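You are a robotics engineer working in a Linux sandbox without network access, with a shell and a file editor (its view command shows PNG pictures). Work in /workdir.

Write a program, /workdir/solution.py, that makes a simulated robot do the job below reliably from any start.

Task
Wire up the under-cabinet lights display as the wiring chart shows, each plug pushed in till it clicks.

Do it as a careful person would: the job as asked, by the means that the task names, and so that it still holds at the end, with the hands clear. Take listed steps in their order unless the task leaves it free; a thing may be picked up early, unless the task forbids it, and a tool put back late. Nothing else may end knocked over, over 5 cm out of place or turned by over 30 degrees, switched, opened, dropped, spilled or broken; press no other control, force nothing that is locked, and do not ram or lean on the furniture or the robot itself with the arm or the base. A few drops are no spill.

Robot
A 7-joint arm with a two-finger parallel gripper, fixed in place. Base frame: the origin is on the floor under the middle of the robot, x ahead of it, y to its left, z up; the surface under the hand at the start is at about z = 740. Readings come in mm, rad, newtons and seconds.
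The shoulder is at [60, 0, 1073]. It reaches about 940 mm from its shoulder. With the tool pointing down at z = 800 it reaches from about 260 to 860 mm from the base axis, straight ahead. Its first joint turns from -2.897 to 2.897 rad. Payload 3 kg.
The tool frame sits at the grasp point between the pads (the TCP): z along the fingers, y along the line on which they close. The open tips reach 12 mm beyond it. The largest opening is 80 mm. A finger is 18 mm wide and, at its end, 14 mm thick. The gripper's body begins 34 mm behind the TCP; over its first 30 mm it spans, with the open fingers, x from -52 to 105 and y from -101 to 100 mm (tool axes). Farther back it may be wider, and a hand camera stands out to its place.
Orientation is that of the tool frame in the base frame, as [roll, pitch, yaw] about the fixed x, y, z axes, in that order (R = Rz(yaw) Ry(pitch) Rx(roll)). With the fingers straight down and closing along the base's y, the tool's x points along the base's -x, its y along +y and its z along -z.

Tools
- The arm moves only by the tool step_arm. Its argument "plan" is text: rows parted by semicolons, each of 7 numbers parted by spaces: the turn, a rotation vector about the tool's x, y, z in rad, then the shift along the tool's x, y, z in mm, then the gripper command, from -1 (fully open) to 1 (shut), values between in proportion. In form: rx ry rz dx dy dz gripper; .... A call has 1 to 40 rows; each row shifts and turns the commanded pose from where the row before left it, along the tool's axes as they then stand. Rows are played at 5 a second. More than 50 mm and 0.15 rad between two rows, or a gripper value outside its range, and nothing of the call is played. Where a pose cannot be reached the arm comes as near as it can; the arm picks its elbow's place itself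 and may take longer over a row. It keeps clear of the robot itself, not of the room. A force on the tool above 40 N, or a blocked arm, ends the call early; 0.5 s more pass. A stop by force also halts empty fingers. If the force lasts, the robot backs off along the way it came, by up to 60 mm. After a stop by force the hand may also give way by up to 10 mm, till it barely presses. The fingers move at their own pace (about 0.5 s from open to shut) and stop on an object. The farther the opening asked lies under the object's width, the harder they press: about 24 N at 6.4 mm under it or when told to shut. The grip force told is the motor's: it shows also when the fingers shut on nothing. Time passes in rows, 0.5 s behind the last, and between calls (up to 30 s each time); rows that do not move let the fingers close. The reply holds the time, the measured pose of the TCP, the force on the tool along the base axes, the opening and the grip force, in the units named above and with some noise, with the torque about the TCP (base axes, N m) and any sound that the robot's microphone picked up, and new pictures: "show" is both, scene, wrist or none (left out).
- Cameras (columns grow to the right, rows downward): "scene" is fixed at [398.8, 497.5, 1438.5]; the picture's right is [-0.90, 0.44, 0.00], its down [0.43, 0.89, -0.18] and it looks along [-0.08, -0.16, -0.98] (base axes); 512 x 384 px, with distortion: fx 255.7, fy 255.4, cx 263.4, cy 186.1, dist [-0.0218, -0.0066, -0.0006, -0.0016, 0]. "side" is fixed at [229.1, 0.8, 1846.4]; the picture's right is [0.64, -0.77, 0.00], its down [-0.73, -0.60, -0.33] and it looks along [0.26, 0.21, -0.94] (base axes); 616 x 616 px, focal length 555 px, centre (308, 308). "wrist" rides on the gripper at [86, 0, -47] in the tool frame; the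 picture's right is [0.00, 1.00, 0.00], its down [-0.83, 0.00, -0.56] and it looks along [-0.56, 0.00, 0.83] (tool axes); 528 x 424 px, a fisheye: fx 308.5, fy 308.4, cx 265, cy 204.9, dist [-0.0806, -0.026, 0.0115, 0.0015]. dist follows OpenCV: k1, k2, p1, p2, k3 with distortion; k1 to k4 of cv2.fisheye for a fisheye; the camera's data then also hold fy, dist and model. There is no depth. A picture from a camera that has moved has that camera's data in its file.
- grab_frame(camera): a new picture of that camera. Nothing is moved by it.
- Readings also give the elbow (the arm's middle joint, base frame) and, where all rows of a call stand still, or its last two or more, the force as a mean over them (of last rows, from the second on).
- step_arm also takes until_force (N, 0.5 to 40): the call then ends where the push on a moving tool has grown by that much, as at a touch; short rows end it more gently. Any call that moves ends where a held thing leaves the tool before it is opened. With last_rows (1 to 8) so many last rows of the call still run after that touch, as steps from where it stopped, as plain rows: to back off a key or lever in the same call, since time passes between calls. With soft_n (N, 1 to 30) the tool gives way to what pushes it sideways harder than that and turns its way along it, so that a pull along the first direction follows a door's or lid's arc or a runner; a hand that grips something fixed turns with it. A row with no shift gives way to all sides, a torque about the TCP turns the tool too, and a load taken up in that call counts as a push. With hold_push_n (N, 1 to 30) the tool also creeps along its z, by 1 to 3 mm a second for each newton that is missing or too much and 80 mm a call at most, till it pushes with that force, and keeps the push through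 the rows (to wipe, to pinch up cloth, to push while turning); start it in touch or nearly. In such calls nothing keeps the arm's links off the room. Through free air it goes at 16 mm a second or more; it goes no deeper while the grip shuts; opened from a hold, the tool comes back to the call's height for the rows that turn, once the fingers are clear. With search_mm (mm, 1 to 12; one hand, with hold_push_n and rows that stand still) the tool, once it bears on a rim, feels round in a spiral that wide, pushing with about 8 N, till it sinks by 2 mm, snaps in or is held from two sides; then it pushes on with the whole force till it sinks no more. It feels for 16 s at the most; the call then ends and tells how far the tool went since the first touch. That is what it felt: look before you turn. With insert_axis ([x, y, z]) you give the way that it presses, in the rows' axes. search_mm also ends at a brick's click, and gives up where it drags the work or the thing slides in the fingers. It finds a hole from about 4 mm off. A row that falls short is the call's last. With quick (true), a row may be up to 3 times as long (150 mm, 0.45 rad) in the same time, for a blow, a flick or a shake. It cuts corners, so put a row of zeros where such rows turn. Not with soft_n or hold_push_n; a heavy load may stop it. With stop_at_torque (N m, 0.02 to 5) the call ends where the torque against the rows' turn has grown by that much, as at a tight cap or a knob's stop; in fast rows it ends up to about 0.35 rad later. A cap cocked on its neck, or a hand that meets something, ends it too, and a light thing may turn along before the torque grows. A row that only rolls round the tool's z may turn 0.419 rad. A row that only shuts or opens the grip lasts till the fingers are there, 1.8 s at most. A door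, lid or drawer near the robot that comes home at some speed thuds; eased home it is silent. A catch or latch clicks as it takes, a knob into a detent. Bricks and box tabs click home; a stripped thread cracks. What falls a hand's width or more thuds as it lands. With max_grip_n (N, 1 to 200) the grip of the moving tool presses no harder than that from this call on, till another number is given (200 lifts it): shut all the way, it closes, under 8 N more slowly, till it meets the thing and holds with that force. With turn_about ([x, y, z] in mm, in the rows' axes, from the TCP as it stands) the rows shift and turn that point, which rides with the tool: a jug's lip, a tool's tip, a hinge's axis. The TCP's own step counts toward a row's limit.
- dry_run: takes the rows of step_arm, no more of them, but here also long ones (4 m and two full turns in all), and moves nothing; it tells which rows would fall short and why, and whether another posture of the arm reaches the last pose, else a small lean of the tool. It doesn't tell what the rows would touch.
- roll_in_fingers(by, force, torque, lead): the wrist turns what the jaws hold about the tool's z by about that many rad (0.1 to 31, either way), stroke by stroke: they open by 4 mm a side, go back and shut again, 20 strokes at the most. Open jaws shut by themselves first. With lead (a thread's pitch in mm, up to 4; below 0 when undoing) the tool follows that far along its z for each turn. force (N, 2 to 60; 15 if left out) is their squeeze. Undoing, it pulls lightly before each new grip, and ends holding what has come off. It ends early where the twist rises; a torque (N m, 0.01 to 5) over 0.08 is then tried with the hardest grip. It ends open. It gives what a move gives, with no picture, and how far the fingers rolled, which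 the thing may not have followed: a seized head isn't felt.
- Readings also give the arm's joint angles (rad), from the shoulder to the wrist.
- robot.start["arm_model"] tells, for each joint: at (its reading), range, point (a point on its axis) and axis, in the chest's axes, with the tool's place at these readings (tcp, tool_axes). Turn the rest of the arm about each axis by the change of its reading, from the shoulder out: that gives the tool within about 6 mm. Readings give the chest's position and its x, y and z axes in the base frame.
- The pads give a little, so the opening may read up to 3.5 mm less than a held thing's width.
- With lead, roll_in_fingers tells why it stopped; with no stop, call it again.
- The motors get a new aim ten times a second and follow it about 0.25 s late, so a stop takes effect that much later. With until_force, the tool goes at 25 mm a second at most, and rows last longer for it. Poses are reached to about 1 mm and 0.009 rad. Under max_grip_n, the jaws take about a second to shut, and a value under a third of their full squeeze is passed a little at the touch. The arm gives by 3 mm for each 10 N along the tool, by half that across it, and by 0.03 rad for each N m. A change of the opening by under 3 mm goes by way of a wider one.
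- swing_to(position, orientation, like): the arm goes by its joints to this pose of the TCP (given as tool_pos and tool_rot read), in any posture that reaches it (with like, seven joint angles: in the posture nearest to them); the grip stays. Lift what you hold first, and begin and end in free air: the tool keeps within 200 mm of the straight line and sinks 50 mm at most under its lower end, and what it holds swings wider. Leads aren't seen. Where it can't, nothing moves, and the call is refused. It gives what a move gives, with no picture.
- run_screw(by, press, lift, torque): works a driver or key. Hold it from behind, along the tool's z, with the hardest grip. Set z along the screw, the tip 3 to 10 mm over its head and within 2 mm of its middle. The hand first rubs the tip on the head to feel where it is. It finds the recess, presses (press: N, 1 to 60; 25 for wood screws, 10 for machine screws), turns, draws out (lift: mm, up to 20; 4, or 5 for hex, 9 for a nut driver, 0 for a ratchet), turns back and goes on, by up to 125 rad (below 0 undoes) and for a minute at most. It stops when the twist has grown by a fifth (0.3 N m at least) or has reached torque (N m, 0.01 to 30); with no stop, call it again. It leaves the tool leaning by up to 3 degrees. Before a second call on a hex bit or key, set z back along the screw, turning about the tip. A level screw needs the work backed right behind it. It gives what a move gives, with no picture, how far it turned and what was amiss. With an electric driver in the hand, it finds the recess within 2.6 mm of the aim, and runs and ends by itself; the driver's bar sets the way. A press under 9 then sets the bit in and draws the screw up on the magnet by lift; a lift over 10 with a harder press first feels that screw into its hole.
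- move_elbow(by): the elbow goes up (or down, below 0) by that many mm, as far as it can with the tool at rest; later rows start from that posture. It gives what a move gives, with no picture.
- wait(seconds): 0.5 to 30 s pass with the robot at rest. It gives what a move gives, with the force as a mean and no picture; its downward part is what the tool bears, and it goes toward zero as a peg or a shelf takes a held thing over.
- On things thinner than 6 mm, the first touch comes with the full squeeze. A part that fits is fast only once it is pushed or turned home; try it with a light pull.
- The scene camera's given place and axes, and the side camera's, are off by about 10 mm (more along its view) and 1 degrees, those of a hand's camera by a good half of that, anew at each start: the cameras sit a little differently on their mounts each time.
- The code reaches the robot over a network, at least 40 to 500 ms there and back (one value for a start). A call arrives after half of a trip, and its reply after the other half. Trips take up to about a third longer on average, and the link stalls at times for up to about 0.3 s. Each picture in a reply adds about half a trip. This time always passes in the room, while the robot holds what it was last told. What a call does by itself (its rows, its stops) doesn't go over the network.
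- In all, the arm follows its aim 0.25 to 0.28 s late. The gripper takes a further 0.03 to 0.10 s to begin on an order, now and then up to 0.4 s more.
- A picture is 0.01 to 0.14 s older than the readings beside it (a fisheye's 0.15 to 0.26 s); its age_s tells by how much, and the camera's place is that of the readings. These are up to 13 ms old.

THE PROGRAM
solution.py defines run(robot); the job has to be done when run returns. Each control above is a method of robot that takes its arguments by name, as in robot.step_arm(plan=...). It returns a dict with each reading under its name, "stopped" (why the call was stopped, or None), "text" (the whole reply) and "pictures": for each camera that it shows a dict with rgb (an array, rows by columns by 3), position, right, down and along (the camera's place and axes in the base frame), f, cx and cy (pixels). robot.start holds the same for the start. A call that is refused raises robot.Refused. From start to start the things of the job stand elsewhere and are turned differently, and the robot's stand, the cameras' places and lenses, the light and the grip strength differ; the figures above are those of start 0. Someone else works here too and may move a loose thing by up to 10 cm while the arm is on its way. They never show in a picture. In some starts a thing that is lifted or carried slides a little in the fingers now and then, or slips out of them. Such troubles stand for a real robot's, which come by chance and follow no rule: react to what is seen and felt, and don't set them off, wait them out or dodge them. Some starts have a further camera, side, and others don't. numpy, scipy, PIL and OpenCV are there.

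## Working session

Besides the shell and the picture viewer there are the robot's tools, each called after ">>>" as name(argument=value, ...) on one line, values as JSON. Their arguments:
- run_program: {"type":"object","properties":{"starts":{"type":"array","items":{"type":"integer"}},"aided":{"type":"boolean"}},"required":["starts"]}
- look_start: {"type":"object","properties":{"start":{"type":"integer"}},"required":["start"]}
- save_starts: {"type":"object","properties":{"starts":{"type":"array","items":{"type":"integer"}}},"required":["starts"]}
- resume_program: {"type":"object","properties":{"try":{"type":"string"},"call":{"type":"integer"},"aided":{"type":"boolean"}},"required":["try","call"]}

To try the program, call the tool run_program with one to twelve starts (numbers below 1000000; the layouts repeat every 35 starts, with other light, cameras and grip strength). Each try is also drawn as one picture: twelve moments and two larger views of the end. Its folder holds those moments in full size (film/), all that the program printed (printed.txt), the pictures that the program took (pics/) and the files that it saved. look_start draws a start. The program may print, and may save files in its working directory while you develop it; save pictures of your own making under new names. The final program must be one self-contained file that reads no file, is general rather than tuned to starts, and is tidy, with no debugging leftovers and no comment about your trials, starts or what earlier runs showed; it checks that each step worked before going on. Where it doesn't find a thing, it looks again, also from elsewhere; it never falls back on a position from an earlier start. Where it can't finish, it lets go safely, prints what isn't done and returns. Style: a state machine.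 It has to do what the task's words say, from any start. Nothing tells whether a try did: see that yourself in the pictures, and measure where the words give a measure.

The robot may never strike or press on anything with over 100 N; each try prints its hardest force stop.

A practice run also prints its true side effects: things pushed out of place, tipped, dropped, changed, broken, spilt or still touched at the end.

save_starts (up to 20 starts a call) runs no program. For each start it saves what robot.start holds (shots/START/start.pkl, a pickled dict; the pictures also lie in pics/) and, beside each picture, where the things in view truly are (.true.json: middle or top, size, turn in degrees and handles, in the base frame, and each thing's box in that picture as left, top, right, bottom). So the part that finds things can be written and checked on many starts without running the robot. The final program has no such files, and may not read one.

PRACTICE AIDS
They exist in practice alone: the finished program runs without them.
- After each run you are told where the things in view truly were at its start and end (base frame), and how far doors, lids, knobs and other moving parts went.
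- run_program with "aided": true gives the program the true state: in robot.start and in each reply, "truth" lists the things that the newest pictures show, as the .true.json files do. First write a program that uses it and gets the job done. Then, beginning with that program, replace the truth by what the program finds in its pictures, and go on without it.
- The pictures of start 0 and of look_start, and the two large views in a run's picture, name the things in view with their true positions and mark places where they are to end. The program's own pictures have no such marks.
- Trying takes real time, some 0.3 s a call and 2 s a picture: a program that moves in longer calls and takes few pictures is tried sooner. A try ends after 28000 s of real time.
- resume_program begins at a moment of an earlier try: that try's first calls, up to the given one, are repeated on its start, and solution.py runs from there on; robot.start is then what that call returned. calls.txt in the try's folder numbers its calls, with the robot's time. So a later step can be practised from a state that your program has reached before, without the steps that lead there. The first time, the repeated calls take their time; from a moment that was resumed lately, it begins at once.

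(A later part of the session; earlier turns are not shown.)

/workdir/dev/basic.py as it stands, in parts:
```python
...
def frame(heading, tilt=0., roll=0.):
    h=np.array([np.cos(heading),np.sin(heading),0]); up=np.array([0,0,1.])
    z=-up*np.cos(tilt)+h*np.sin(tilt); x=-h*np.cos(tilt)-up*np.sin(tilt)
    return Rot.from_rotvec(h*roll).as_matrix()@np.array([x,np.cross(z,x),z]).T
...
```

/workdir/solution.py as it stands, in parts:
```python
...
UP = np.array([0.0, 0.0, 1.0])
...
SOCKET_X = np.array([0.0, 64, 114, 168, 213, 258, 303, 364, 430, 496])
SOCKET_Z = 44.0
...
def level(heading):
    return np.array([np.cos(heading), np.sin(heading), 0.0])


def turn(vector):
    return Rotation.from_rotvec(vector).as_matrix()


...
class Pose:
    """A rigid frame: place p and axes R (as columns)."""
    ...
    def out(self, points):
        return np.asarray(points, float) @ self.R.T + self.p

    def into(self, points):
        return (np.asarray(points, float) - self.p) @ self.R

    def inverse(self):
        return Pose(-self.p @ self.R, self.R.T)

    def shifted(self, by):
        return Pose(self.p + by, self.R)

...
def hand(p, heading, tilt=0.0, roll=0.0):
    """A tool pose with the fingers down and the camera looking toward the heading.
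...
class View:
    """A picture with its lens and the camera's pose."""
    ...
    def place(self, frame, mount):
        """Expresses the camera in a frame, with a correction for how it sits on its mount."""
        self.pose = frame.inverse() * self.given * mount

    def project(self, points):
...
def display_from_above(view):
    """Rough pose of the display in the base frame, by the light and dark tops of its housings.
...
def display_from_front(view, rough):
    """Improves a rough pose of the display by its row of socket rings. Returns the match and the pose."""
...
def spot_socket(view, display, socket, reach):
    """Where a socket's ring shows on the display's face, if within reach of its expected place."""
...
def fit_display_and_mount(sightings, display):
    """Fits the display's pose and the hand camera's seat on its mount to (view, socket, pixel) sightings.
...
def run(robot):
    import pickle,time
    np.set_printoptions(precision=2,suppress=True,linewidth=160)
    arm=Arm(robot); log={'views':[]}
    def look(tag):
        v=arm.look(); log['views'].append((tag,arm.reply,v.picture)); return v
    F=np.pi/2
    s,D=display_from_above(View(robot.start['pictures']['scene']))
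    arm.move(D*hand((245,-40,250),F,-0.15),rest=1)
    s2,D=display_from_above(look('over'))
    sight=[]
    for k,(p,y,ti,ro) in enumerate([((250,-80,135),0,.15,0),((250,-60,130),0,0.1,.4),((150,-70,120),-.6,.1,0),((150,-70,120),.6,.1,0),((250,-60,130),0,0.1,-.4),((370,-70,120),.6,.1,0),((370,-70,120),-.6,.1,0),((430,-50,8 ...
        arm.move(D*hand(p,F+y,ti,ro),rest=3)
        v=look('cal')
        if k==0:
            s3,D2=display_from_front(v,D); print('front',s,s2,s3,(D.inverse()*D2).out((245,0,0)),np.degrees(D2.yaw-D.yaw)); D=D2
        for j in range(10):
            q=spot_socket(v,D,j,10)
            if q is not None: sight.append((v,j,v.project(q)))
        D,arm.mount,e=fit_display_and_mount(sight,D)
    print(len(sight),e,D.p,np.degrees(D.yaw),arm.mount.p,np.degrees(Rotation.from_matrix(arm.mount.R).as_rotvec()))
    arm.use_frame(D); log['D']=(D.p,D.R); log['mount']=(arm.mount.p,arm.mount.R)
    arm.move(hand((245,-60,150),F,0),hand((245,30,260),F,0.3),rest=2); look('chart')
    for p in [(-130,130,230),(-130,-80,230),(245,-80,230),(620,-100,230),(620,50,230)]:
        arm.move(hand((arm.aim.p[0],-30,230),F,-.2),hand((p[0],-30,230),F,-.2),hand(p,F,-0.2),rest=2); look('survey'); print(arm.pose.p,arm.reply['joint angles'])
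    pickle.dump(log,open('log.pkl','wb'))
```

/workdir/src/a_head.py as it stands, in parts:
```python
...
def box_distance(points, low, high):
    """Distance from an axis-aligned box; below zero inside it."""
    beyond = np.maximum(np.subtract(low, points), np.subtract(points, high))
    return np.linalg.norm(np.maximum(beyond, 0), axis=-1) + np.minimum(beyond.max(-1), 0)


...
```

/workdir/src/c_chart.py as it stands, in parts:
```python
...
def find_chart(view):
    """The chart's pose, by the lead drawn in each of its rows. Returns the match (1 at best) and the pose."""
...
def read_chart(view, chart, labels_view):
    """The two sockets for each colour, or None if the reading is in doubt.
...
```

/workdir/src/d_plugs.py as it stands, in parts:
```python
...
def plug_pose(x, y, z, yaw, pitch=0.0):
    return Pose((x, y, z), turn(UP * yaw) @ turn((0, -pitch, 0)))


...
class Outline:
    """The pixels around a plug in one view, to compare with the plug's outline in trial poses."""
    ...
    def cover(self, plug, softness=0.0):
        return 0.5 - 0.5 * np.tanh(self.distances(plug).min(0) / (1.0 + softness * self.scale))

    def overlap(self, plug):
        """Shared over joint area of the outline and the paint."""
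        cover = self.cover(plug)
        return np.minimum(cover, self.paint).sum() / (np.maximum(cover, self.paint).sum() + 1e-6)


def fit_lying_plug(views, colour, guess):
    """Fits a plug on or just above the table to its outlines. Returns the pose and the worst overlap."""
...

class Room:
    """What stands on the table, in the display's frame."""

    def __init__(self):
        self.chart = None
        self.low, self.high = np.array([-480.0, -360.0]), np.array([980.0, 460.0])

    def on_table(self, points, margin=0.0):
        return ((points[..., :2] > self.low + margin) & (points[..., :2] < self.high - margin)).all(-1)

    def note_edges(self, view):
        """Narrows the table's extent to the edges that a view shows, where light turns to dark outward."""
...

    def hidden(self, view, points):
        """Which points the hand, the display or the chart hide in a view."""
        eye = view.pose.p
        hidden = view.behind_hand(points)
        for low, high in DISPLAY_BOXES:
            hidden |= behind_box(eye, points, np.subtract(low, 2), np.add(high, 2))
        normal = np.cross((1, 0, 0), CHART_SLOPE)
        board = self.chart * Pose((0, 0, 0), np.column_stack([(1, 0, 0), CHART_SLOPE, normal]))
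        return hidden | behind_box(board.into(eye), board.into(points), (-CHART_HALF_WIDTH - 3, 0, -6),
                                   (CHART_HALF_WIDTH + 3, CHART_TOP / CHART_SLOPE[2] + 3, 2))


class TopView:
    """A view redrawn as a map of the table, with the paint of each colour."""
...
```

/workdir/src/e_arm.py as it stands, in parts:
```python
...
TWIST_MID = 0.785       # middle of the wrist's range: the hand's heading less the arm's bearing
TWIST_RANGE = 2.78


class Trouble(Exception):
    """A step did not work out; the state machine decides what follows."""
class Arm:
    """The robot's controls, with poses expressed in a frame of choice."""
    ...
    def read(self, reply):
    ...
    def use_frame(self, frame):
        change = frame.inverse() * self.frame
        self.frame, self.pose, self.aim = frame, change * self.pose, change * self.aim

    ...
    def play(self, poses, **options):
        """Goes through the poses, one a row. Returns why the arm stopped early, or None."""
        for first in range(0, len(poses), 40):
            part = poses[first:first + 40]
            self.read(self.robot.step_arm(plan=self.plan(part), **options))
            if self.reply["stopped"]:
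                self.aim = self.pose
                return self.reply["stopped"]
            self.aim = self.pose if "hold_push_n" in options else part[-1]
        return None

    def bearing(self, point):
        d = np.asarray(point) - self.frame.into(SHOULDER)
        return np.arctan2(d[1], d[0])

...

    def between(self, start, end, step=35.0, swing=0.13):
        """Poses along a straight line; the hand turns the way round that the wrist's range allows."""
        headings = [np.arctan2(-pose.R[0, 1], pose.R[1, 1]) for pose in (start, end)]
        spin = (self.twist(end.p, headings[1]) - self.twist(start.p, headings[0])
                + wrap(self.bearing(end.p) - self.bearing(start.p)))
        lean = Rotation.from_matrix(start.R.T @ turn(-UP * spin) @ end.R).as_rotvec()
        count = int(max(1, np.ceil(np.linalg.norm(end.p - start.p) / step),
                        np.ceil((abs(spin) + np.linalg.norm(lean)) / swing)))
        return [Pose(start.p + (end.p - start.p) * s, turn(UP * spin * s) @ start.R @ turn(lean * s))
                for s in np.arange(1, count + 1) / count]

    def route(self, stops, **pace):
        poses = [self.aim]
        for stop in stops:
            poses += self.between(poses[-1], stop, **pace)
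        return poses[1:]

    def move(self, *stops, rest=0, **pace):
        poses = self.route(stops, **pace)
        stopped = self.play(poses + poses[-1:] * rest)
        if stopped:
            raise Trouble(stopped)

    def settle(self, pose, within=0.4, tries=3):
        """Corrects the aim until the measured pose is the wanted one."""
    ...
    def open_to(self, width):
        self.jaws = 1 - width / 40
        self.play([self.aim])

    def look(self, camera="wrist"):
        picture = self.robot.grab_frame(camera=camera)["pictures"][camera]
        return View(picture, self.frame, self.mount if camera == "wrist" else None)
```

View /workdir/v/a.png

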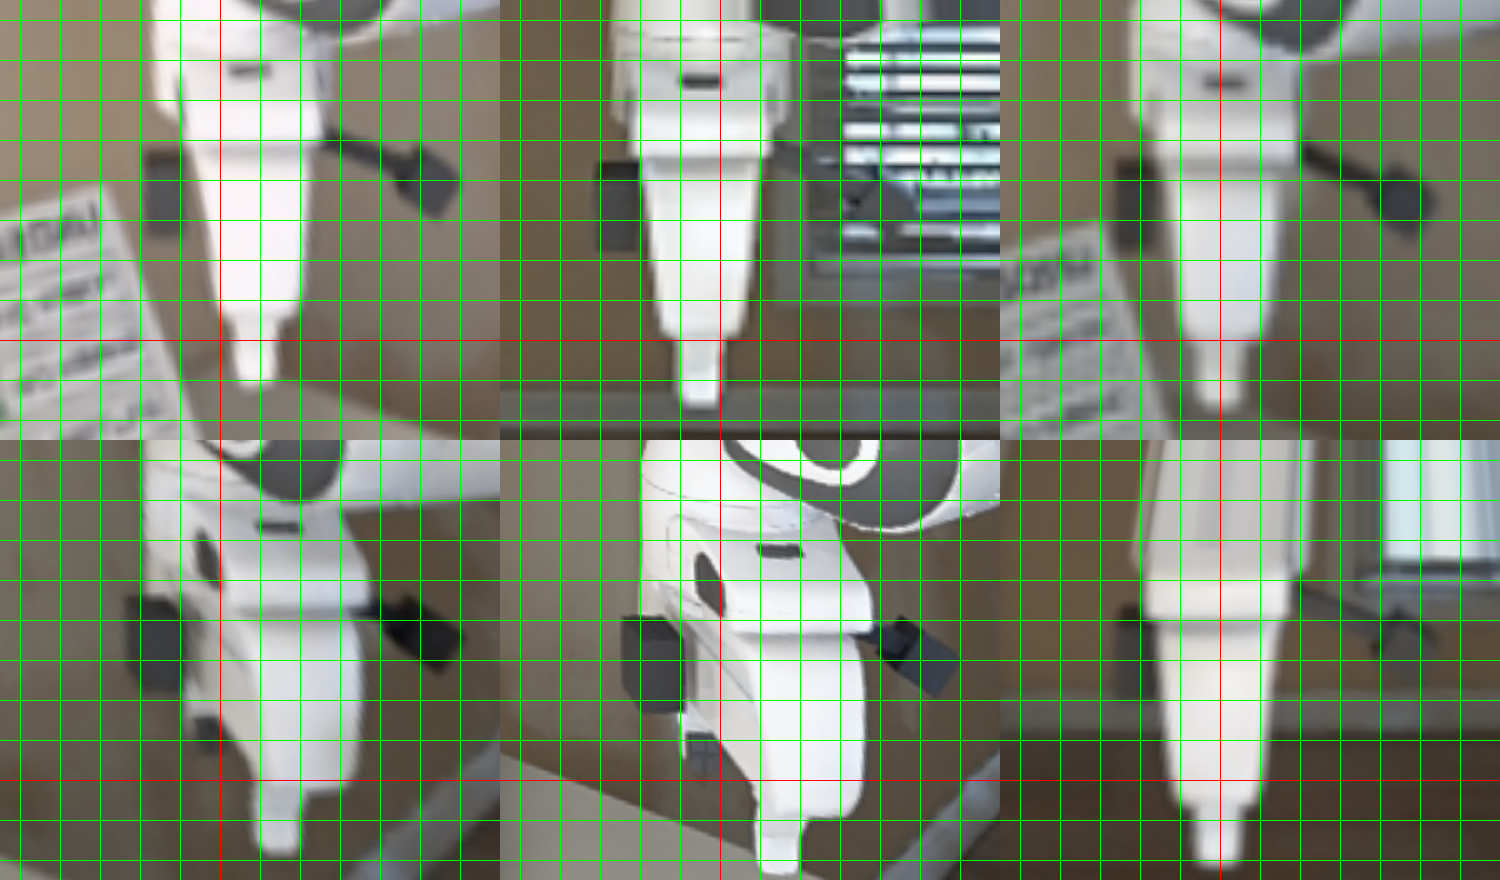

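```bash
cd /workdir; python3 - <<'E'
s=open('src/d_plugs.py').read()
s=s.replace('''class Room:
''','''def fit_held_plug(view, colour, guess):
    """Fits the pose of the plug between the pads, in the tool's frame. Returns it and the overlap."""
    def pose(x):
        return Pose(guess.p + x[:3], turn((0, x[3], 0)) @ guess.R)

    x, outline = np.zeros(4), None
    for margin, softness in ((8.0, 1.2), (4.0, 0.0)):
        outline = Outline(view, colour, view.tool * pose(x), margin)
        if outline.visible < 0.1:
            return guess, 0.0

        def errors(trial):
            return np.r_[outline.cover(view.tool * pose(trial), softness) - outline.paint,
                         trial * (0.7, 1.5, 0.7, 14.0)]

        x = least_squares(errors, x, x_scale=(1, 1, 1, 0.05), max_nfev=20, ftol=1e-4).x
    return pose(x), outline.overlap(view.tool * pose(x))


def box_shell(low, high, spacing=8.0):
    """Points on the faces of an axis-aligned box."""
    axes = [np.linspace(a, b, int(np.ceil((b - a) / spacing)) + 1) for a, b in zip(low, high)]
    points = np.stack(np.meshgrid(*axes), -1).reshape(-1, 3)
    return points[box_distance(points, low, high) > -1e-6]


def hand_shell():
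    """Points on the gripper's body, its camera and the wrist, in the tool's frame."""
    body = box_shell((-20, -102, -100), (20, 102, -34))
    body[:, 0] *= 1 + (-34 - body[:, 2]) / 120
    wrist = [(radius * np.cos(a), radius * np.sin(a), z) for a in np.arange(0, 6.28, 0.3)
             for z, radius in ((-110, 55), (-140, 60), (-175, 70), (-210, 75), (-250, 75), (-290, 70))]
    return np.vstack([body, box_shell((-52, -24, -90), (-28, 24, -49)), box_shell((72, -18, -85), (108, 18, -40)),
                      box_shell((-32, -95, -135), (32, 0, -100), 16), wrist])


HAND_SHELL = hand_shell()
FINGER_SHELL = np.vstack([box_shell((-9, 0, -8), (9, 14, 12), 5), box_shell((-11, 8, -34), (11, 27, -14))])


def finger_shells(width):
    finger = FINGER_SHELL + (0, width / 2, 0)
    return np.vstack([finger, finger * (1, -1, 1)])


class Room:
''')
s=s.replace('''        self.chart = None
''','''        self.chart = None
        self.filled = {}        # socket -> colour of the plug in it
''')
s=s.replace('''    def hidden(self''','''    def distance(self, points):
        """Distance of points from the display, the plugs in it and the chart."""
        plugs = [((SOCKET_X[s] - 8, -38, SOCKET_Z - 8), (SOCKET_X[s] + 8, 0, SOCKET_Z + 7)) for s in self.filled]
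        distance = np.min([box_distance(points, *box) for box in DISPLAY_BOXES + plugs], axis=0)
        if self.chart is None:
            return distance
        q = self.chart.into(points)
        chart = np.maximum(box_distance(q, (-CHART_HALF_WIDTH, 0, 0), (CHART_HALF_WIDTH, CHART_DEPTH, CHART_TOP)),
                           q @ np.cross((1, 0, 0), CHART_SLOPE))
        return np.minimum(distance, chart - 6)

    def clearance(self, pose, width):
        return self.distance(pose.out(np.vstack([HAND_SHELL, finger_shells(width)]))).min()

    def hidden(self''')
open('src/d_plugs.py','w').write(s)
s=open('src/e_arm.py').read()
s=s.replace('''            self.aim = self.pose if "hold_push_n" in options else part[-1]
''','''            short = "out of reach" in self.reply["text"]
            self.aim = self.pose if short or "hold_push_n" in options else part[-1]
''')
s=s.replace('''self.mount if camera == "wrist" else None)''','''self.mount if camera == "wrist" else None, self.pose, self.width)''')
s=s.replace('''    def between(''','''    def eased(self, pose):
        """The pose, leaning about the TCP as far as is needed to keep the wrist in easy reach."""
        wrist = pose.out((0, 0, -WRIST_LENGTH))
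        radius = self.radius(wrist)
        lean = np.clip((np.clip(radius, *EASY_REACH) - radius) / WRIST_LENGTH, -0.4, 0.4)
        return Pose(pose.p, turn(level(self.bearing(wrist) + np.pi / 2) * lean) @ pose.R)

    def between(''')
s=s.replace('''TWIST_RANGE = 2.78
''','''TWIST_RANGE = 2.78
WRIST_LENGTH = 207.0
EASY_REACH = (335.0, 745.0)
''')
open('src/e_arm.py','w').write(s)
E
cat > dev/exp2.py <<'E'

F=np.pi/2; TILT=0.12
def run(robot):
    import pickle,time
    np.set_printoptions(precision=1,suppress=True,linewidth=160)
    arm=Arm(robot); log={'views':[]}; room=Room(); tr=[]
    def look(tag,c='wrist'):
        r=robot.grab_frame(camera=c); tr[:]=r['truth']
        v=View(r['pictures'][c],arm.frame,arm.mount,arm.pose,arm.width); log['views'].append((tag,dict(arm.reply,truth=r['truth']),v.picture)); return v
    def true(c): return [plug_pose(*arm.frame.into(t['centre']),np.radians(t['yaw']+90)-arm.frame.yaw,np.radians(t['tilt']-90)) for t in tr if t['name']==c+' plug']
    def fmt(p): return f'{p.p} {np.degrees(p.yaw):.0f} {np.degrees(p.R[2,0]):.0f}'
    def over(p,h,height=200,tilt=-.25):
        T=hand((0,0,0),h,tilt); return arm.eased(T.shifted(np.array([p[0],p[1],height])-25*level(h)-T.out((86,0,-47))))
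    s,D=display_from_above(View(robot.start['pictures']['scene']))
    arm.move(arm.eased(D*hand((245,-40,250),F,-0.15)),rest=1)
    s2,D=display_from_above(look('over'))
    sight=[]
    for k,(p,y,ti,ro) in enumerate([((250,-70,125),0,0,0),((250,-60,130),0,0.,.4),((150,-70,120),-.6,0,0),((150,-70,120),.6,0,0),((250,-60,130),0,0,-.4),((370,-70,120),.6,0,0),((370,-70,120),-.6,0,0),((430,-50,85),0,0.15,0),((250,-70,70),0,-0.25,0)]):
        arm.move(arm.eased(D*hand(p,F+y,ti,ro)),rest=2)
        v=look('cal')
        if k==7: lv=v
        if k==0: s3,D=display_from_front(v,D)
        for j in range(10):
            q=spot_socket(v,D,j,10)
            if q is not None: sight.append((v,j,v.project(q)))
        D,arm.mount,e=fit_display_and_mount(sight,D)
    print(s3,len(sight),e,D.p,np.degrees(D.yaw),arm.mount.p,arm.reply['joint angles'])
    arm.use_frame(D); log['D']=(D.p,D.R); log['mount']=(arm.mount.p,arm.mount.R); lv.place(D,arm.mount)
    arm.move(arm.eased(hand((245,-60,150),F,0)),hand((245,30,260),F,0.3),rest=2); v=look('chart')
    s,room.chart=find_chart(v); wiring=read_chart(v,room.chart,lv)
    def travel(T):
        a=arm.aim; arm.move(arm.eased(Pose((*a.p[:2],max(a.p[2],125)),a.R)),arm.eased(hand(((a.p[0]+T.p[0])/2,min((a.p[1]+T.p[1])/2,0),150),F)) if abs(a.p[0]-T.p[0])>250 else T,T,rest=1)
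    try:
      for c in ('yellow','green','black','red','blue'):
        side=1 if c in('red','blue') else -1
        travel(over((-120,60 if c=='green' else -100) if side<0 else (620,-70),F,300)); v=look('survey'); room.note_edges(v)
        P=[p for o,p in TopView(v,room).plugs(c)][:2]
        plug=min(P,key=lambda p:p.p[1]); socks=wiring[c][::side]
        for k,sock in enumerate(socks):
            arm.jaws=1-24/40
            travel(over(plug.p,plug.yaw)); v1=look('above')
            plug=min((p for o,p in TopView(v1,room).plugs(c)),key=lambda p:np.linalg.norm(p.p-plug.p))
            for dy in (0,.2,-.2,.4,-.4,.6,-.6,None):
                if dy is None: break
                G=hand((*plug.out((-2,0,0))[:2],14.2),plug.yaw+dy,TILT); w=24+22*abs(dy)
                if room.clearance(G,w)>3: break
            if dy is None: print(c,k,'NO GRASP',fmt(plug)); break
            arm.jaws=1-w/40
            arm.move(G.shifted(UP*110),G.shifted(UP*35),rest=2); v2=look('pre')
            plug,o=fit_lying_plug([v1,v2],c,plug); t=min(true(c),key=lambda p:np.linalg.norm(p.p-plug.p))
            print(c,k,'fit',fmt(plug),round(o,2),'err',fmt(plug.inverse()*t),dy,arm.reply['joint angles'])
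            G=hand((*plug.out((-2,0,0))[:2],14.2),plug.yaw+dy,TILT)
            arm.move(G.shifted(UP*14)); arm.settle(G.shifted(UP*14),.7,1)
            arm.play(arm.route([arm.aim.shifted(-UP*14)],step=3),until_force=4)
            arm.open_to(0); g=arm.pose
            held=hand(g.p,plug.yaw+dy,TILT).inverse()*plug_pose(*plug.p[:2],6.5,plug.yaw+dy); held.p[1]=0
            arm.move(arm.aim.shifted(UP*40),step=12,rest=1); v=look('held'); h2,o=fit_held_plug(v,c,held)
            def rep(tag):
                t=arm.pose.inverse()*min(true(c),key=lambda p:np.linalg.norm(p.p-arm.pose.p))
                print('   ',tag,arm.width,'exp',held.p,'fit',h2.p,np.degrees(h2.R[2,0]).round(),round(o,2),'true',t.p,np.degrees(t.R[2,0]).round())
            rep('held')
            X=SOCKET_X[sock]
            if k==0:
                way=[]
                if plug.p[1]>-70: way.append(hand((plug.p[0]+side*20,-110,60),plug.yaw,TILT))
                way+=[arm.eased(hand((X-side*20,-130,60),F+side*F*.8,TILT)),arm.eased(hand((X-side*10,-90,60),F,TILT))]
            else: way=[arm.eased(Pose((arm.aim.p[0],min(arm.aim.p[1],-55),75),arm.aim.R)),arm.eased(hand((X,-55,75),F,TILT))]
            goal=plug_pose(X,-14,SOCKET_Z,F)
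            arm.move(*way,(goal*held.inverse()).shifted((0,-18,0)),step=18,swing=.1,rest=2)
            v=look('front'); h2,o=fit_held_plug(v,c,held); rep('front')
            T=goal*held.inverse(); T=T.shifted(goal.out((24,0,0))-(T*h2).out((24,0,0))) if o>.75 else T
            arm.move(T.shifted((0,-14,0))); arm.settle(T.shifted((0,-14,0)),.5,2); arm.sounds=[]
            arm.play(arm.route([arm.aim.shifted((0,18,0))],step=1.2),until_force=7); d1=arm.pose.p-T.p; f1=arm.force
            if d1[1]<-7.5:
                arm.play([arm.aim]*3,hold_push_n=16,search_mm=4,insert_axis=list(arm.aim.R[1])); print(arm.reply['text'][-400:])
            arm.play(arm.route([arm.aim.shifted((0,14,0))],step=1.2),until_force=16)
            print('    insert',d1,f1,arm.pose.p-T.p,arm.force,arm.sounds,arm.reply['joint angles'])
            arm.open_to(24); arm.move(arm.aim.shifted((0,-8,40)),step=12)
            travel(over((X+side*60,-130),F,250)); v=look('after')
            P=TopView(v,room).plugs(c); print('    after',[fmt(p) for p in true(c)],[(round(o,2),fmt(p)) for o,p in P])
            P=[p for o,p in P if abs(p.p[0]-X)>20 or p.p[1]<-40]
            if k==0:
                if not P: break
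                plug=P[0]
    finally:
        pickle.dump(log,open('log.pkl','wb'))
        for _ in range(60): print(' '*100)
E
cat src/*.py dev/exp2.py > solution.py
```

```text
(no output)
```

>>> run_program(starts=[2,4,19,31], aided=true)

```text
start 2: the program crashed; ended at 203 s after 118 calls; force stops 0; side effects: none; picture: runs/007_start2/film.png
truly, at the start (base frame, mm): black lead middle [70.0, 636.0, 743.0]; black plug middle [160.0, 575.0, 746.0], turned -143.0 degrees; black plug middle [102.0, 532.0, 746.0], turned -143.0 degrees; green lead middle [126.0, 734.0, 743.0]; green plug middle [229.0, 698.0, 746.0], turned -129.0 degrees; green plug middle [184.0, 642.0, 746.0], turned -129.0 degrees; red lead middle [808.0, 49.0, 743.0]; red plug middle [742.0, 136.0, 746.0], turned 18.0 degrees; red plug middle [811.0, 158.0, 746.0], turned 18.0 degrees; yellow lead middle [133.0, 460.0, 743.0]; yellow plug middle [234.0, 413.0, 746.0], turned -137.0 degrees; yellow plug middle [182.0, 364.0, 746.0], turned -137.0 degrees; blue lead middle [697.0, 6.0, 743.0]; blue plug middle [590.0, 26.0, 746.0], turned 60.0 degrees; blue plug middle [626.0, 88.0, 746.0], turned 60.0 degrees; wiring chart middle [541.0, 554.0, 873.0], turned -43.0 degrees
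truly, at the end (base frame, mm): black lead middle [130.0, 464.0, 743.0]; black plug middle [199.0, 562.0, 746.0], turned -48.0 degrees; black plug middle [231.0, 480.0, 746.0], turned -55.0 degrees; green lead middle [267.0, 320.0, 765.0]; green plug middle [321.0, 408.0, 786.0], turned -45.0 degrees; green plug middle [359.0, 370.0, 784.0], turned -46.0 degrees; red lead middle [808.0, 49.0, 743.0]; red plug middle [742.0, 136.0, 746.0], turned 18.0 degrees; red plug middle [811.0, 158.0, 746.0], turned 18.0 degrees; yellow lead middle [398.0, 181.0, 754.0]; yellow plug middle [418.0, 293.0, 746.0], turned -38.0 degrees; yellow plug middle [498.0, 232.0, 785.0], turned -45.0 degrees; blue lead middle [697.0, 6.0, 743.0]; blue plug middle [590.0, 26.0, 746.0], turned 60.0 degrees; blue plug middle [626.0, 88.0, 746.0], turned 60.0 degrees
            
                                                                                                    
                                                                                                    
                                                                                                    
                                                                                                    
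                                                                                                    
                                                                                                    
                                                                                                    
                                                                                                    
                                                                                                    
                                                                                                    
                                                                                                    
                                                                                                    
                                                                                                    
                                                                                                    
                                                                                                    
                                                                                                    
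                                                                                                    
                                                                                                    
                                                                                                    
Traceback (most recent call last):
  File "solution.py", line 774, in run
    arm.move(G.shifted(UP*14)); arm.settle(G.shifted(UP*14),.7,1)
                                ~~~~~~~~~~^^^^^^^^^^^^^^^^^^^^^^^
  File "solution.py", line 712, in settle
    raise Trouble("the arm falls short of its aim")
<run_path>.Trouble: the arm falls short of its aim

start 4: the program crashed; ended at 69 s after 37 calls; force stops 0; side effects: cl yellow plugb is still touched; picture: runs/007_start4/film.png
truly, at the start (base frame, mm): black lead middle [419.0, 379.0, 743.0]; black plug middle [480.0, 289.0, 746.0], turned -165.0 degrees; black plug middle [411.0, 270.0, 746.0], turned -165.0 degrees; green lead middle [588.0, 332.0, 743.0]; green plug middle [667.0, 257.0, 746.0], turned -153.0 degrees; green plug middle [603.0, 224.0, 746.0], turned -153.0 degrees; red lead middle [612.0, -541.0, 743.0]; red plug middle [600.0, -433.0, 746.0], turned -13.0 degrees; red plug middle [670.0, -449.0, 746.0], turned -13.0 degrees; yellow lead middle [361.0, 291.0, 743.0]; yellow plug middle [386.0, 180.0, 746.0], turned 166.0 degrees; yellow plug middle [316.0, 198.0, 746.0], turned 166.0 degrees; blue lead middle [334.0, -393.0, 743.0]; blue plug middle [346.0, -285.0, 746.0], turned -26.0 degrees; blue plug middle [411.0, -316.0, 746.0], turned -26.0 degrees
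truly, at the end (base frame, mm): black lead middle [419.0, 379.0, 743.0]; black plug middle [480.0, 289.0, 746.0], turned -165.0 degrees; black plug middle [411.0, 270.0, 746.0], turned -165.0 degrees; green lead middle [588.0, 332.0, 743.0]; green plug middle [667.0, 257.0, 746.0], turned -153.0 degrees; green plug middle [603.0, 224.0, 746.0], turned -153.0 degrees; red lead middle [612.0, -541.0, 743.0]; red plug middle [600.0, -433.0, 746.0], turned -13.0 degrees; red plug middle [670.0, -449.0, 746.0], turned -13.0 degrees; yellow lead middle [417.0, 90.0, 756.0]; yellow plug middle [467.0, 4.0, 746.0], turned 170.0 degrees; yellow plug middle [327.0, 55.0, 788.0], turned 48.0 degrees; blue lead middle [334.0, -393.0, 743.0]; blue plug middle [346.0, -285.0, 746.0], turned -26.0 degrees; blue plug middle [411.0, -316.0, 746.0], turned -26.0 degrees
       
                                                                                                    
                                                                                                    
                                                                                                    
                                                                                                    
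                                                                                                    
                                                                                                    
                                                                                                    
                                                                                                    
                                                                                                    
                                                                                                    
                                                                                                    
                                                                                                    
                                                                                                    
                                                                                                    
                                                                                                    
Traceback (most recent call last):
  File "solution.py", line 790, in run
    arm.move(*way,(goal*held.inverse()).shifted((0,-18,0)),step=18,swing=.1,rest=2)
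    ~~~~~~~~^^^^^^^^^^^^^^^^^^^^^^^^^^^^^^^^^^^^^^^^^^^^^^^^^^^^^^^^^^^^^^^^^^^^^^^
  File "solution.py", line 701, in move
    stopped = self.play(poses + poses[-1:] * rest)
  File "solution.py", line 657, in play
    self.read(self.robot.step_arm(plan=self.plan(part), **options))
              ~~~~~~~~~~~~~~~~~~~^^^^^^^^^^^^^^^^^^^^^^^^^^^^^^^^^
Refused: row 1 steps farther than a row can; nothing moved

start 19: the program ran to its end; ended at 343 s after 168 calls; force stops 0; side effects: none; picture: runs/007_start19/film.png
truly, at the start (base frame, mm): black lead middle [425.0, 419.0, 743.0]; black plug middle [494.0, 334.0, 746.0], turned -160.0 degrees; black plug middle [426.0, 310.0, 746.0], turned -160.0 degrees; green lead middle [690.0, 329.0, 743.0]; green plug middle [697.0, 220.0, 746.0], turned 164.0 degrees; green plug middle [628.0, 239.0, 746.0], turned 164.0 degrees; red lead middle [574.0, -454.0, 743.0]; red plug middle [596.0, -348.0, 746.0], turned -31.0 degrees; red plug middle [658.0, -385.0, 746.0], turned -31.0 degrees; yellow lead middle [330.0, 288.0, 743.0]; yellow plug middle [420.0, 226.0, 746.0], turned -144.0 degrees; yellow plug middle [362.0, 184.0, 746.0], turned -144.0 degrees; blue lead middle [428.0, -479.0, 743.0]; blue plug middle [351.0, -401.0, 746.0], turned 25.0 degrees; blue plug middle [417.0, -371.0, 746.0], turned 25.0 degrees; wiring chart middle [729.0, -79.0, 873.0], turned -104.0 degrees
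truly, at the end (base frame, mm): black lead middle [359.0, 139.0, 755.0]; black plug middle [456.0, 175.0, 753.0], turned -93.0 degrees; black plug middle [466.0, 111.0, 785.0], turned -90.0 degrees; green lead middle [414.0, 128.0, 755.0]; green plug middle [515.0, 248.0, 746.0], turned -53.0 degrees; green plug middle [466.0, 8.0, 785.0], turned -90.0 degrees; red lead middle [574.0, -454.0, 743.0]; red plug middle [596.0, -348.0, 746.0], turned -31.0 degrees; red plug middle [658.0, -385.0, 746.0], turned -31.0 degrees; yellow lead middle [367.0, -135.0, 765.0]; yellow plug middle [465.0, -82.0, 786.0], turned -90.0 degrees; yellow plug middle [466.0, -188.0, 785.0], turned -91.0 degrees; blue lead middle [356.0, -181.0, 754.0]; blue plug middle [466.0, -127.0, 785.0], turned -90.0 degrees; blue plug middle [436.0, -280.0, 746.0], turned -119.0 degrees; wiring chart middle [729.0, -79.0, 873.0], turned -104.0 degrees

start 31: the program crashed; ended at 44 s after 24 calls; force stops 0; side effects: none; picture: runs/007_start31/film.png
truly, at the start (base frame, mm): black lead middle [395.0, 306.0, 743.0]; black plug middle [449.0, 211.0, 746.0], turned -169.0 degrees; black plug middle [378.0, 198.0, 746.0], turned -169.0 degrees; green lead middle [606.0, 264.0, 743.0]; green plug middle [645.0, 162.0, 746.0], turned -178.0 degrees; green plug middle [573.0, 160.0, 746.0], turned -178.0 degrees; red lead middle [558.0, -590.0, 743.0]; red plug middle [539.0, -483.0, 746.0], turned -9.0 degrees; red plug middle [610.0, -495.0, 746.0], turned -9.0 degrees; yellow lead middle [271.0, 136.0, 743.0]; yellow plug middle [317.0, 36.0, 746.0], turned -175.0 degrees; yellow plug middle [245.0, 30.0, 746.0], turned -175.0 degrees; blue lead middle [345.0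, -501.0, 743.0]; blue plug middle [318.0, -395.0, 746.0], turned -5.0 degrees; blue plug middle [390.0, -402.0, 746.0], turned -5.0 degrees; wiring chart middle [662.0, -224.0, 873.0], turned -91.0 degrees
truly, at the end (base frame, mm): black lead middle [395.0, 306.0, 743.0]; black plug middle [449.0, 211.0, 746.0], turned -169.0 degrees; black plug middle [378.0, 198.0, 746.0], turned -169.0 degrees; green lead middle [606.0, 264.0, 743.0]; green plug middle [645.0, 162.0, 746.0], turned -178.0 degrees; green plug middle [573.0, 160.0, 746.0], turned -178.0 degrees; red lead middle [558.0, -590.0, 743.0]; red plug middle [539.0, -483.0, 746.0], turned -9.0 degrees; red plug middle [610.0, -495.0, 746.0], turned -9.0 degrees; yellow lead middle [271.0, 136.0, 743.0]; yellow plug middle [317.0, 36.0, 746.0], turned -175.0 degrees; yellow plug middle [245.0, 30.0, 746.0], turned -175.0 degrees; blue lead middle [345.0, -501.0, 743.0]; blue plug middle [318.0, -395.0, 746.0], turned -5.0 degrees; blue plug middle [390.0, -402.0, 746.0], turned -5.0 degrees
                        
                                                                                                    
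                                                                                                    
                                                                                                    
                                                                                                    
                                                                                                    
                                                                                                    
                                                                                                    
                                                                                                    
                                                                                                    
                                                                                                    
                                                                                                    
                                                                                                    
                                                                                                    
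                                                                                                    
                                                                                                    
                                                                                                    
                                                                                                    
                                                                                                    
                                                                                                    
                                                                                                    
Traceback (most recent call last):
  File "solution.py", line 759, in run
    plug=min(P,key=lambda p:p.p[1]); socks=wiring[c][::side]
                                           ~~~~~~^^^
TypeError: 'NoneType' object is not subscriptable
```

```bash
cd /workdir && ls -la . src dev runs | head -150 && cat src/a_head.py
```

```text
.:
total 76
drwxr-xr-x  9 agent agent  4096 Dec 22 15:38 .
drwxr-xr-x 22 root  root   4096 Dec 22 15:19 ..
drwxr-xr-x  2 agent agent  4096 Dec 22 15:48 dev
drwxr-xr-x  2 agent agent  4096 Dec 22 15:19 pics
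drwxr-xr-x 21 agent agent  4096 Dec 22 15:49 runs
drwxr-xr-x 42 agent agent  4096 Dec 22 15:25 shots
-rw-r--r--  1 agent agent 39957 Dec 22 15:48 solution.py
drwxr-xr-x  2 agent agent  4096 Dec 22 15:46 src
drwxr-xr-x  3 agent agent  4096 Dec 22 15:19 start0
drwxr-xr-x  2 agent agent  4096 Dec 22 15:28 v

dev:
total 80
drwxr-xr-x 2 agent agent 4096 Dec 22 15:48 .
drwxr-xr-x 9 agent agent 4096 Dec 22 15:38 ..
-rw-r--r-- 1 agent agent 3332 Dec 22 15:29 ba0.py
-rw-r--r-- 1 agent agent 2437 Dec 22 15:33 ba1.py
-rw-r--r-- 1 agent agent 1798 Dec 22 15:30 basic.py
-rw-r--r-- 1 agent agent 1735 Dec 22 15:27 cam.py
-rw-r--r-- 1 agent agent  932 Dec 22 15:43 data.py
-rw-r--r-- 1 agent agent 5904 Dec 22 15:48 exp2.py
-rw-r--r-- 1 agent agent 1654 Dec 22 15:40 exp_collect.py
-rw-r--r-- 1 agent agent 1243 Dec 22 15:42 kin.py
-rw-r--r-- 1 agent agent  502 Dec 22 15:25 mont.py
-rw-r--r-- 1 agent agent  811 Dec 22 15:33 show.py
-rw-r--r-- 1 agent agent 2324 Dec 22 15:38 t1.py
-rw-r--r-- 1 agent agent  430 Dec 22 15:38 t2.py
-rw-r--r-- 1 agent agent  810 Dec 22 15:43 t3.py
-rw-r--r-- 1 agent agent 1513 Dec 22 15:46 t4.py
-rw-r--r-- 1 agent agent  847 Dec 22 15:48 t5.py
-rw-r--r-- 1 agent agent  439 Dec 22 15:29 x0.pkl
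-rw-r--r-- 1 agent agent  439 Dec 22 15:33 x1.pkl

runs:
total 84
drwxr-xr-x 21 agent agent 4096 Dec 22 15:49 .
drwxr-xr-x  9 agent agent 4096 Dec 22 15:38 ..
drwxr-xr-x  4 agent agent 4096 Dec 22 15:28 003_start0
drwxr-xr-x  4 agent agent 4096 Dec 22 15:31 004_start0
drwxr-xr-x  4 agent agent 4096 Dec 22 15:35 005_start0
drwxr-xr-x  4 agent agent 4096 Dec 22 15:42 006_start1
drwxr-xr-x  4 agent agent 4096 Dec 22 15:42 006_start13
drwxr-xr-x  4 agent agent 4096 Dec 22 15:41 006_start15
drwxr-xr-x  4 agent agent 4096 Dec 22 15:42 006_start16
drwxr-xr-x  4 agent agent 4096 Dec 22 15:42 006_start27
drwxr-xr-x  4 agent agent 4096 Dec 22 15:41 006_start3
drwxr-xr-x  4 agent agent 4096 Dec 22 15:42 006_start32
drwxr-xr-x  4 agent agent 4096 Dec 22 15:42 006_start33
drwxr-xr-x  4 agent agent 4096 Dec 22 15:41 006_start34
drwxr-xr-x  4 agent agent 4096 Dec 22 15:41 006_start5
drwxr-xr-x  4 agent agent 4096 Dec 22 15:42 006_start6
drwxr-xr-x  4 agent agent 4096 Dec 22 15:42 006_start7
drwxr-xr-x  4 agent agent 4096 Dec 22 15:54 007_start19
drwxr-xr-x  4 agent agent 4096 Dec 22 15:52 007_start2
drwxr-xr-x  4 agent agent 4096 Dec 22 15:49 007_start31
drwxr-xr-x  4 agent agent 4096 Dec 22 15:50 007_start4

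src:
total 56
drwxr-xr-x 2 agent agent  4096 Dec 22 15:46 .
drwxr-xr-x 9 agent agent  4096 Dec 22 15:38 ..
-rw-r--r-- 1 agent agent  8285 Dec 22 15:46 a_head.py
-rw-r--r-- 1 agent agent  5833 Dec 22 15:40 b_display.py
-rw-r--r-- 1 agent agent  4129 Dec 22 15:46 c_chart.py
-rw-r--r-- 1 agent agent 10946 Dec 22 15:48 d_plugs.py
-rw-r--r-- 1 agent agent  4860 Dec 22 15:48 e_arm.py
"""Wires the under-cabinet lights display as its wiring chart shows.

Lengths are in mm, angles in rad, forces in N. The display's frame has its origin on the table under
the first socket, x along the row of sockets, y into the display's face and z up.
"""
import itertools
from functools import cached_property
from dataclasses import dataclass, field

import cv2
import numpy as np
from scipy import ndimage
from scipy.optimize import least_squares
from scipy.spatial import cKDTree
from scipy.spatial.transform import Rotation

UP = np.array([0.0, 0.0, 1.0])
TABLE_Z = 740.0

# The display: sockets, and housings as (from x, to x, dark).
SOCKET_X = np.array([0.0, 64, 114, 168, 213, 258, 303, 364, 430, 496])
SOCKET_Z = 44.0
SOCKET_RING = 7.0
HOUSINGS = [(-35, 35, True), (41, 137, False), (143, 328, True),
            (334, 394, False), (400, 460, False), (466, 526, False)]
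DISPLAY_DEPTH, HOUSING_TOP, LIGHT_TOP = 54.0, 78.0, 93.0
DISPLAY_MID = 245.0
DISPLAY_BOXES = [((-35, 0, 0), (330, DISPLAY_DEPTH, 80)), ((330, 0, 0), (526, DISPLAY_DEPTH, LIGHT_TOP)),
                 ((-39, -5, 0), (530, 59, 14)), ((-57, 17, 0), (548, 37, 6))]

# The chart: a leaning board, with its frame's origin in the middle of its lower edge.
CHART_HALF_WIDTH, CHART_DEPTH, CHART_TOP = 210.0, 193.0, 265.0
CHART_SLOPE = np.array([0.0, np.sin(0.52), np.cos(0.52)])
CHART_ROWS = [237.0, 193.0, 149.0, 105.0, 61.0]

# A plug: its frame is in the middle of the body, with x toward the metal tip.
PLUG_HALF = np.array([14.0, 6.5, 6.5])
PLUG_TIP = 24.0
CABLE_RADIUS = 2.0
HUES = {"red": 0.0, "yellow": 48.0, "green": 138.0, "blue": 222.0}
COLOURS = ["black", *HUES]


# ---------------------------------------------------------------- geometry

def unit(v):
    return v / np.linalg.norm(v, axis=-1, keepdims=True)


def wrap(angle):
    return (angle + np.pi) % (2 * np.pi) - np.pi


def level(heading):
    return np.array([np.cos(heading), np.sin(heading), 0.0])


def turn(vector):
    return Rotation.from_rotvec(vector).as_matrix()


def grid(origin, a, b, along_a, along_b):
    """Points of a plane as an array of rows (along b) by columns (along a)."""
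    s, t = np.meshgrid(along_a, along_b)
    return np.asarray(origin, float) + s[..., None] * np.asarray(a) + t[..., None] * np.asarray(b)


class Pose:
    """A rigid frame: place p and axes R (as columns)."""

    def __init__(self, p=(0, 0, 0), R=None):
        self.p = np.array(p, float)
        self.R = np.eye(3) if R is None else R

    @staticmethod
    def flat(x, y, z, yaw):
        return Pose((x, y, z), turn(UP * yaw))

    @property
    def yaw(self):
        return np.arctan2(self.R[1, 0], self.R[0, 0])

    def out(self, points):
        return np.asarray(points, float) @ self.R.T + self.p

    def into(self, points):
        return (np.asarray(points, float) - self.p) @ self.R

    def inverse(self):
        return Pose(-self.p @ self.R, self.R.T)

    def shifted(self, by):
        return Pose(self.p + by, self.R)

    def __mul__(self, other):
        return Pose(self.out(other.p), self.R @ other.R)


def box_distance(points, low, high):
    """Distance from an axis-aligned box; below zero inside it."""
    beyond = np.maximum(np.subtract(low, points), np.subtract(points, high))
    return np.linalg.norm(np.maximum(beyond, 0), axis=-1) + np.minimum(beyond.max(-1), 0)


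def behind_box(eye, points, low, high):
    """Which points an axis-aligned box hides from the eye."""
    ray = points - eye + 1e-9
    a, b = (np.subtract(low, eye)) / ray, (np.subtract(high, eye)) / ray
    enter, leave = np.minimum(a, b).max(-1), np.maximum(a, b).min(-1)
    return (enter < leave) & (enter < 1) & (leave > 0)


def hand(p, heading, tilt=0.0, roll=0.0):
    """A tool pose with the fingers down and the camera looking toward the heading.

    A tilt above zero swings the fingertips toward the heading.
    """
    ahead = level(heading)
    z = ahead * np.sin(tilt) - UP * np.cos(tilt)
    x = -ahead * np.cos(tilt) - UP * np.sin(tilt)
    return Pose(p, turn(ahead * roll) @ np.column_stack([x, np.cross(z, x), z]))


# ---------------------------------------------------------------- pictures

class View:
    """A picture with its lens and the camera's pose."""

    def __init__(self, picture, frame=None, mount=None, tool=None, width=80.0):
        self.picture = picture
        self.tool, self.width = tool, width
        self.rgb = np.asarray(picture["rgb"], np.float32)
        axes = np.column_stack([picture["right"], picture["down"], picture["along"]])
        self.given = Pose(picture["position"], Rotation.from_matrix(axes).as_matrix())
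        self.focal = np.array([picture["f"], picture.get("fy", picture["f"])])
        self.centre = np.array([picture["cx"], picture["cy"]])
        self.fisheye = picture.get("model") == "fisheye"
        self.dist = np.array(picture.get("dist", np.zeros(5)), float)
        self.place(frame or Pose(), mount or Pose())

    def place(self, frame, mount):
        """Expresses the camera in a frame, with a correction for how it sits on its mount."""
        self.pose = frame.inverse() * self.given * mount

    def project(self, points):
        q = self.pose.into(points)
        k = self.dist
        if self.fisheye:
            r = np.hypot(q[..., 0], q[..., 1]) + 1e-9
            t = np.arctan2(r, q[..., 2])
            t2 = np.minimum(t * t, 2.0)
            xy = q[..., :2] * (t * (1 + t2 * (k[0] + t2 * (k[1] + t2 * (k[2] + t2 * k[3])))) / r)[..., None]
        else:
            a, b = (q[..., i] / np.maximum(q[..., 2], 1e-3) for i in (0, 1))
            r2 = np.minimum(a * a + b * b, 3.0)
            g = 1 + r2 * (k[0] + r2 * (k[1] + r2 * k[4]))
            xy = np.stack([a * g, b * g], -1)
        return xy * self.focal + self.centre

    def inside(self, pixels):
        height, width = self.rgb.shape[:2]
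        ok = ((pixels >= 1) & (pixels <= (width - 2, height - 2))).all(-1)
        if self.fisheye:
            ok &= np.linalg.norm(pixels - self.centre, axis=-1) < 0.88 * self.focal[0]
        return ok

    def sample(self, points, image=None):
        """The picture's values at a 2-D array of points, and which of them are in view."""
        pixels = np.clip(self.project(points), -1e4, 1e4).astype(np.float32)
        values = cv2.remap(self.rgb if image is None else image, pixels[..., 0], pixels[..., 1],
                           cv2.INTER_LINEAR, borderMode=cv2.BORDER_REPLICATE)
        return values, self.inside(pixels)

    def behind_hand(self, points):
        """Which points the fingers or the gripper's body hide."""
        eye, points = self.tool.into(self.pose.p), self.tool.into(points)
        hidden = behind_box(eye, points, (-60, -110, -110), (26, 110, -31))
        for side in (np.array([1, 1, 1]), np.array([1, -1, 1])):
            gap = self.width / 2
            hidden |= behind_box(eye * side, points * side, (-10, gap - 1.2, -9), (10, gap + 15.5, 13.2))
            hidden |= behind_box(eye * side, points * side, (-12, gap + 2, -35), (12, gap + 29, -3))
        return hidden

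    @cached_property
    def paint(self):
        """For each lead colour, an image of how much of each pixel has that colour (0 to 1)."""
        rgb = cv2.GaussianBlur(self.rgb, (0, 0), 0.6) + 4
        value = rgb.max(-1)
        plain = (rgb.min(-1) > 0.72 * value) & (value > 0.7 * np.median(value))
        white = np.median(rgb[plain] / value[plain, None], axis=0) if plain.any() else np.ones(3)
        hue, saturation, value = cv2.split(cv2.cvtColor((rgb / white).astype(np.float32), cv2.COLOR_RGB2HSV))
        size = int(np.clip(26 * self.focal[0] / max(self.pose.p[2], 1), 15, 91)) | 1
        ground = cv2.blur(cv2.morphologyEx(value, cv2.MORPH_CLOSE, np.ones((size, size))), (size, size))
        vivid = np.clip((saturation - 0.2) / 0.26, 0, 1)
        paint = {colour: vivid * np.clip((26 - abs((hue - mid + 180) % 360 - 180)) / 6, 0, 1)
                 for colour, mid in HUES.items()}
        paint["yellow"] *= np.clip((saturation - 0.28) / 0.2, 0, 1) * np.clip((value / ground - 0.3) / 0.1, 0, 1)
        paint["black"] = np.clip((0.6 - value / ground) / 0.24, 0, 1) * np.clip((0.42 - saturation) / 0.12, 0, 1)
        return {colour: image.astype(np.float32) for colour, image in paint.items()}
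```

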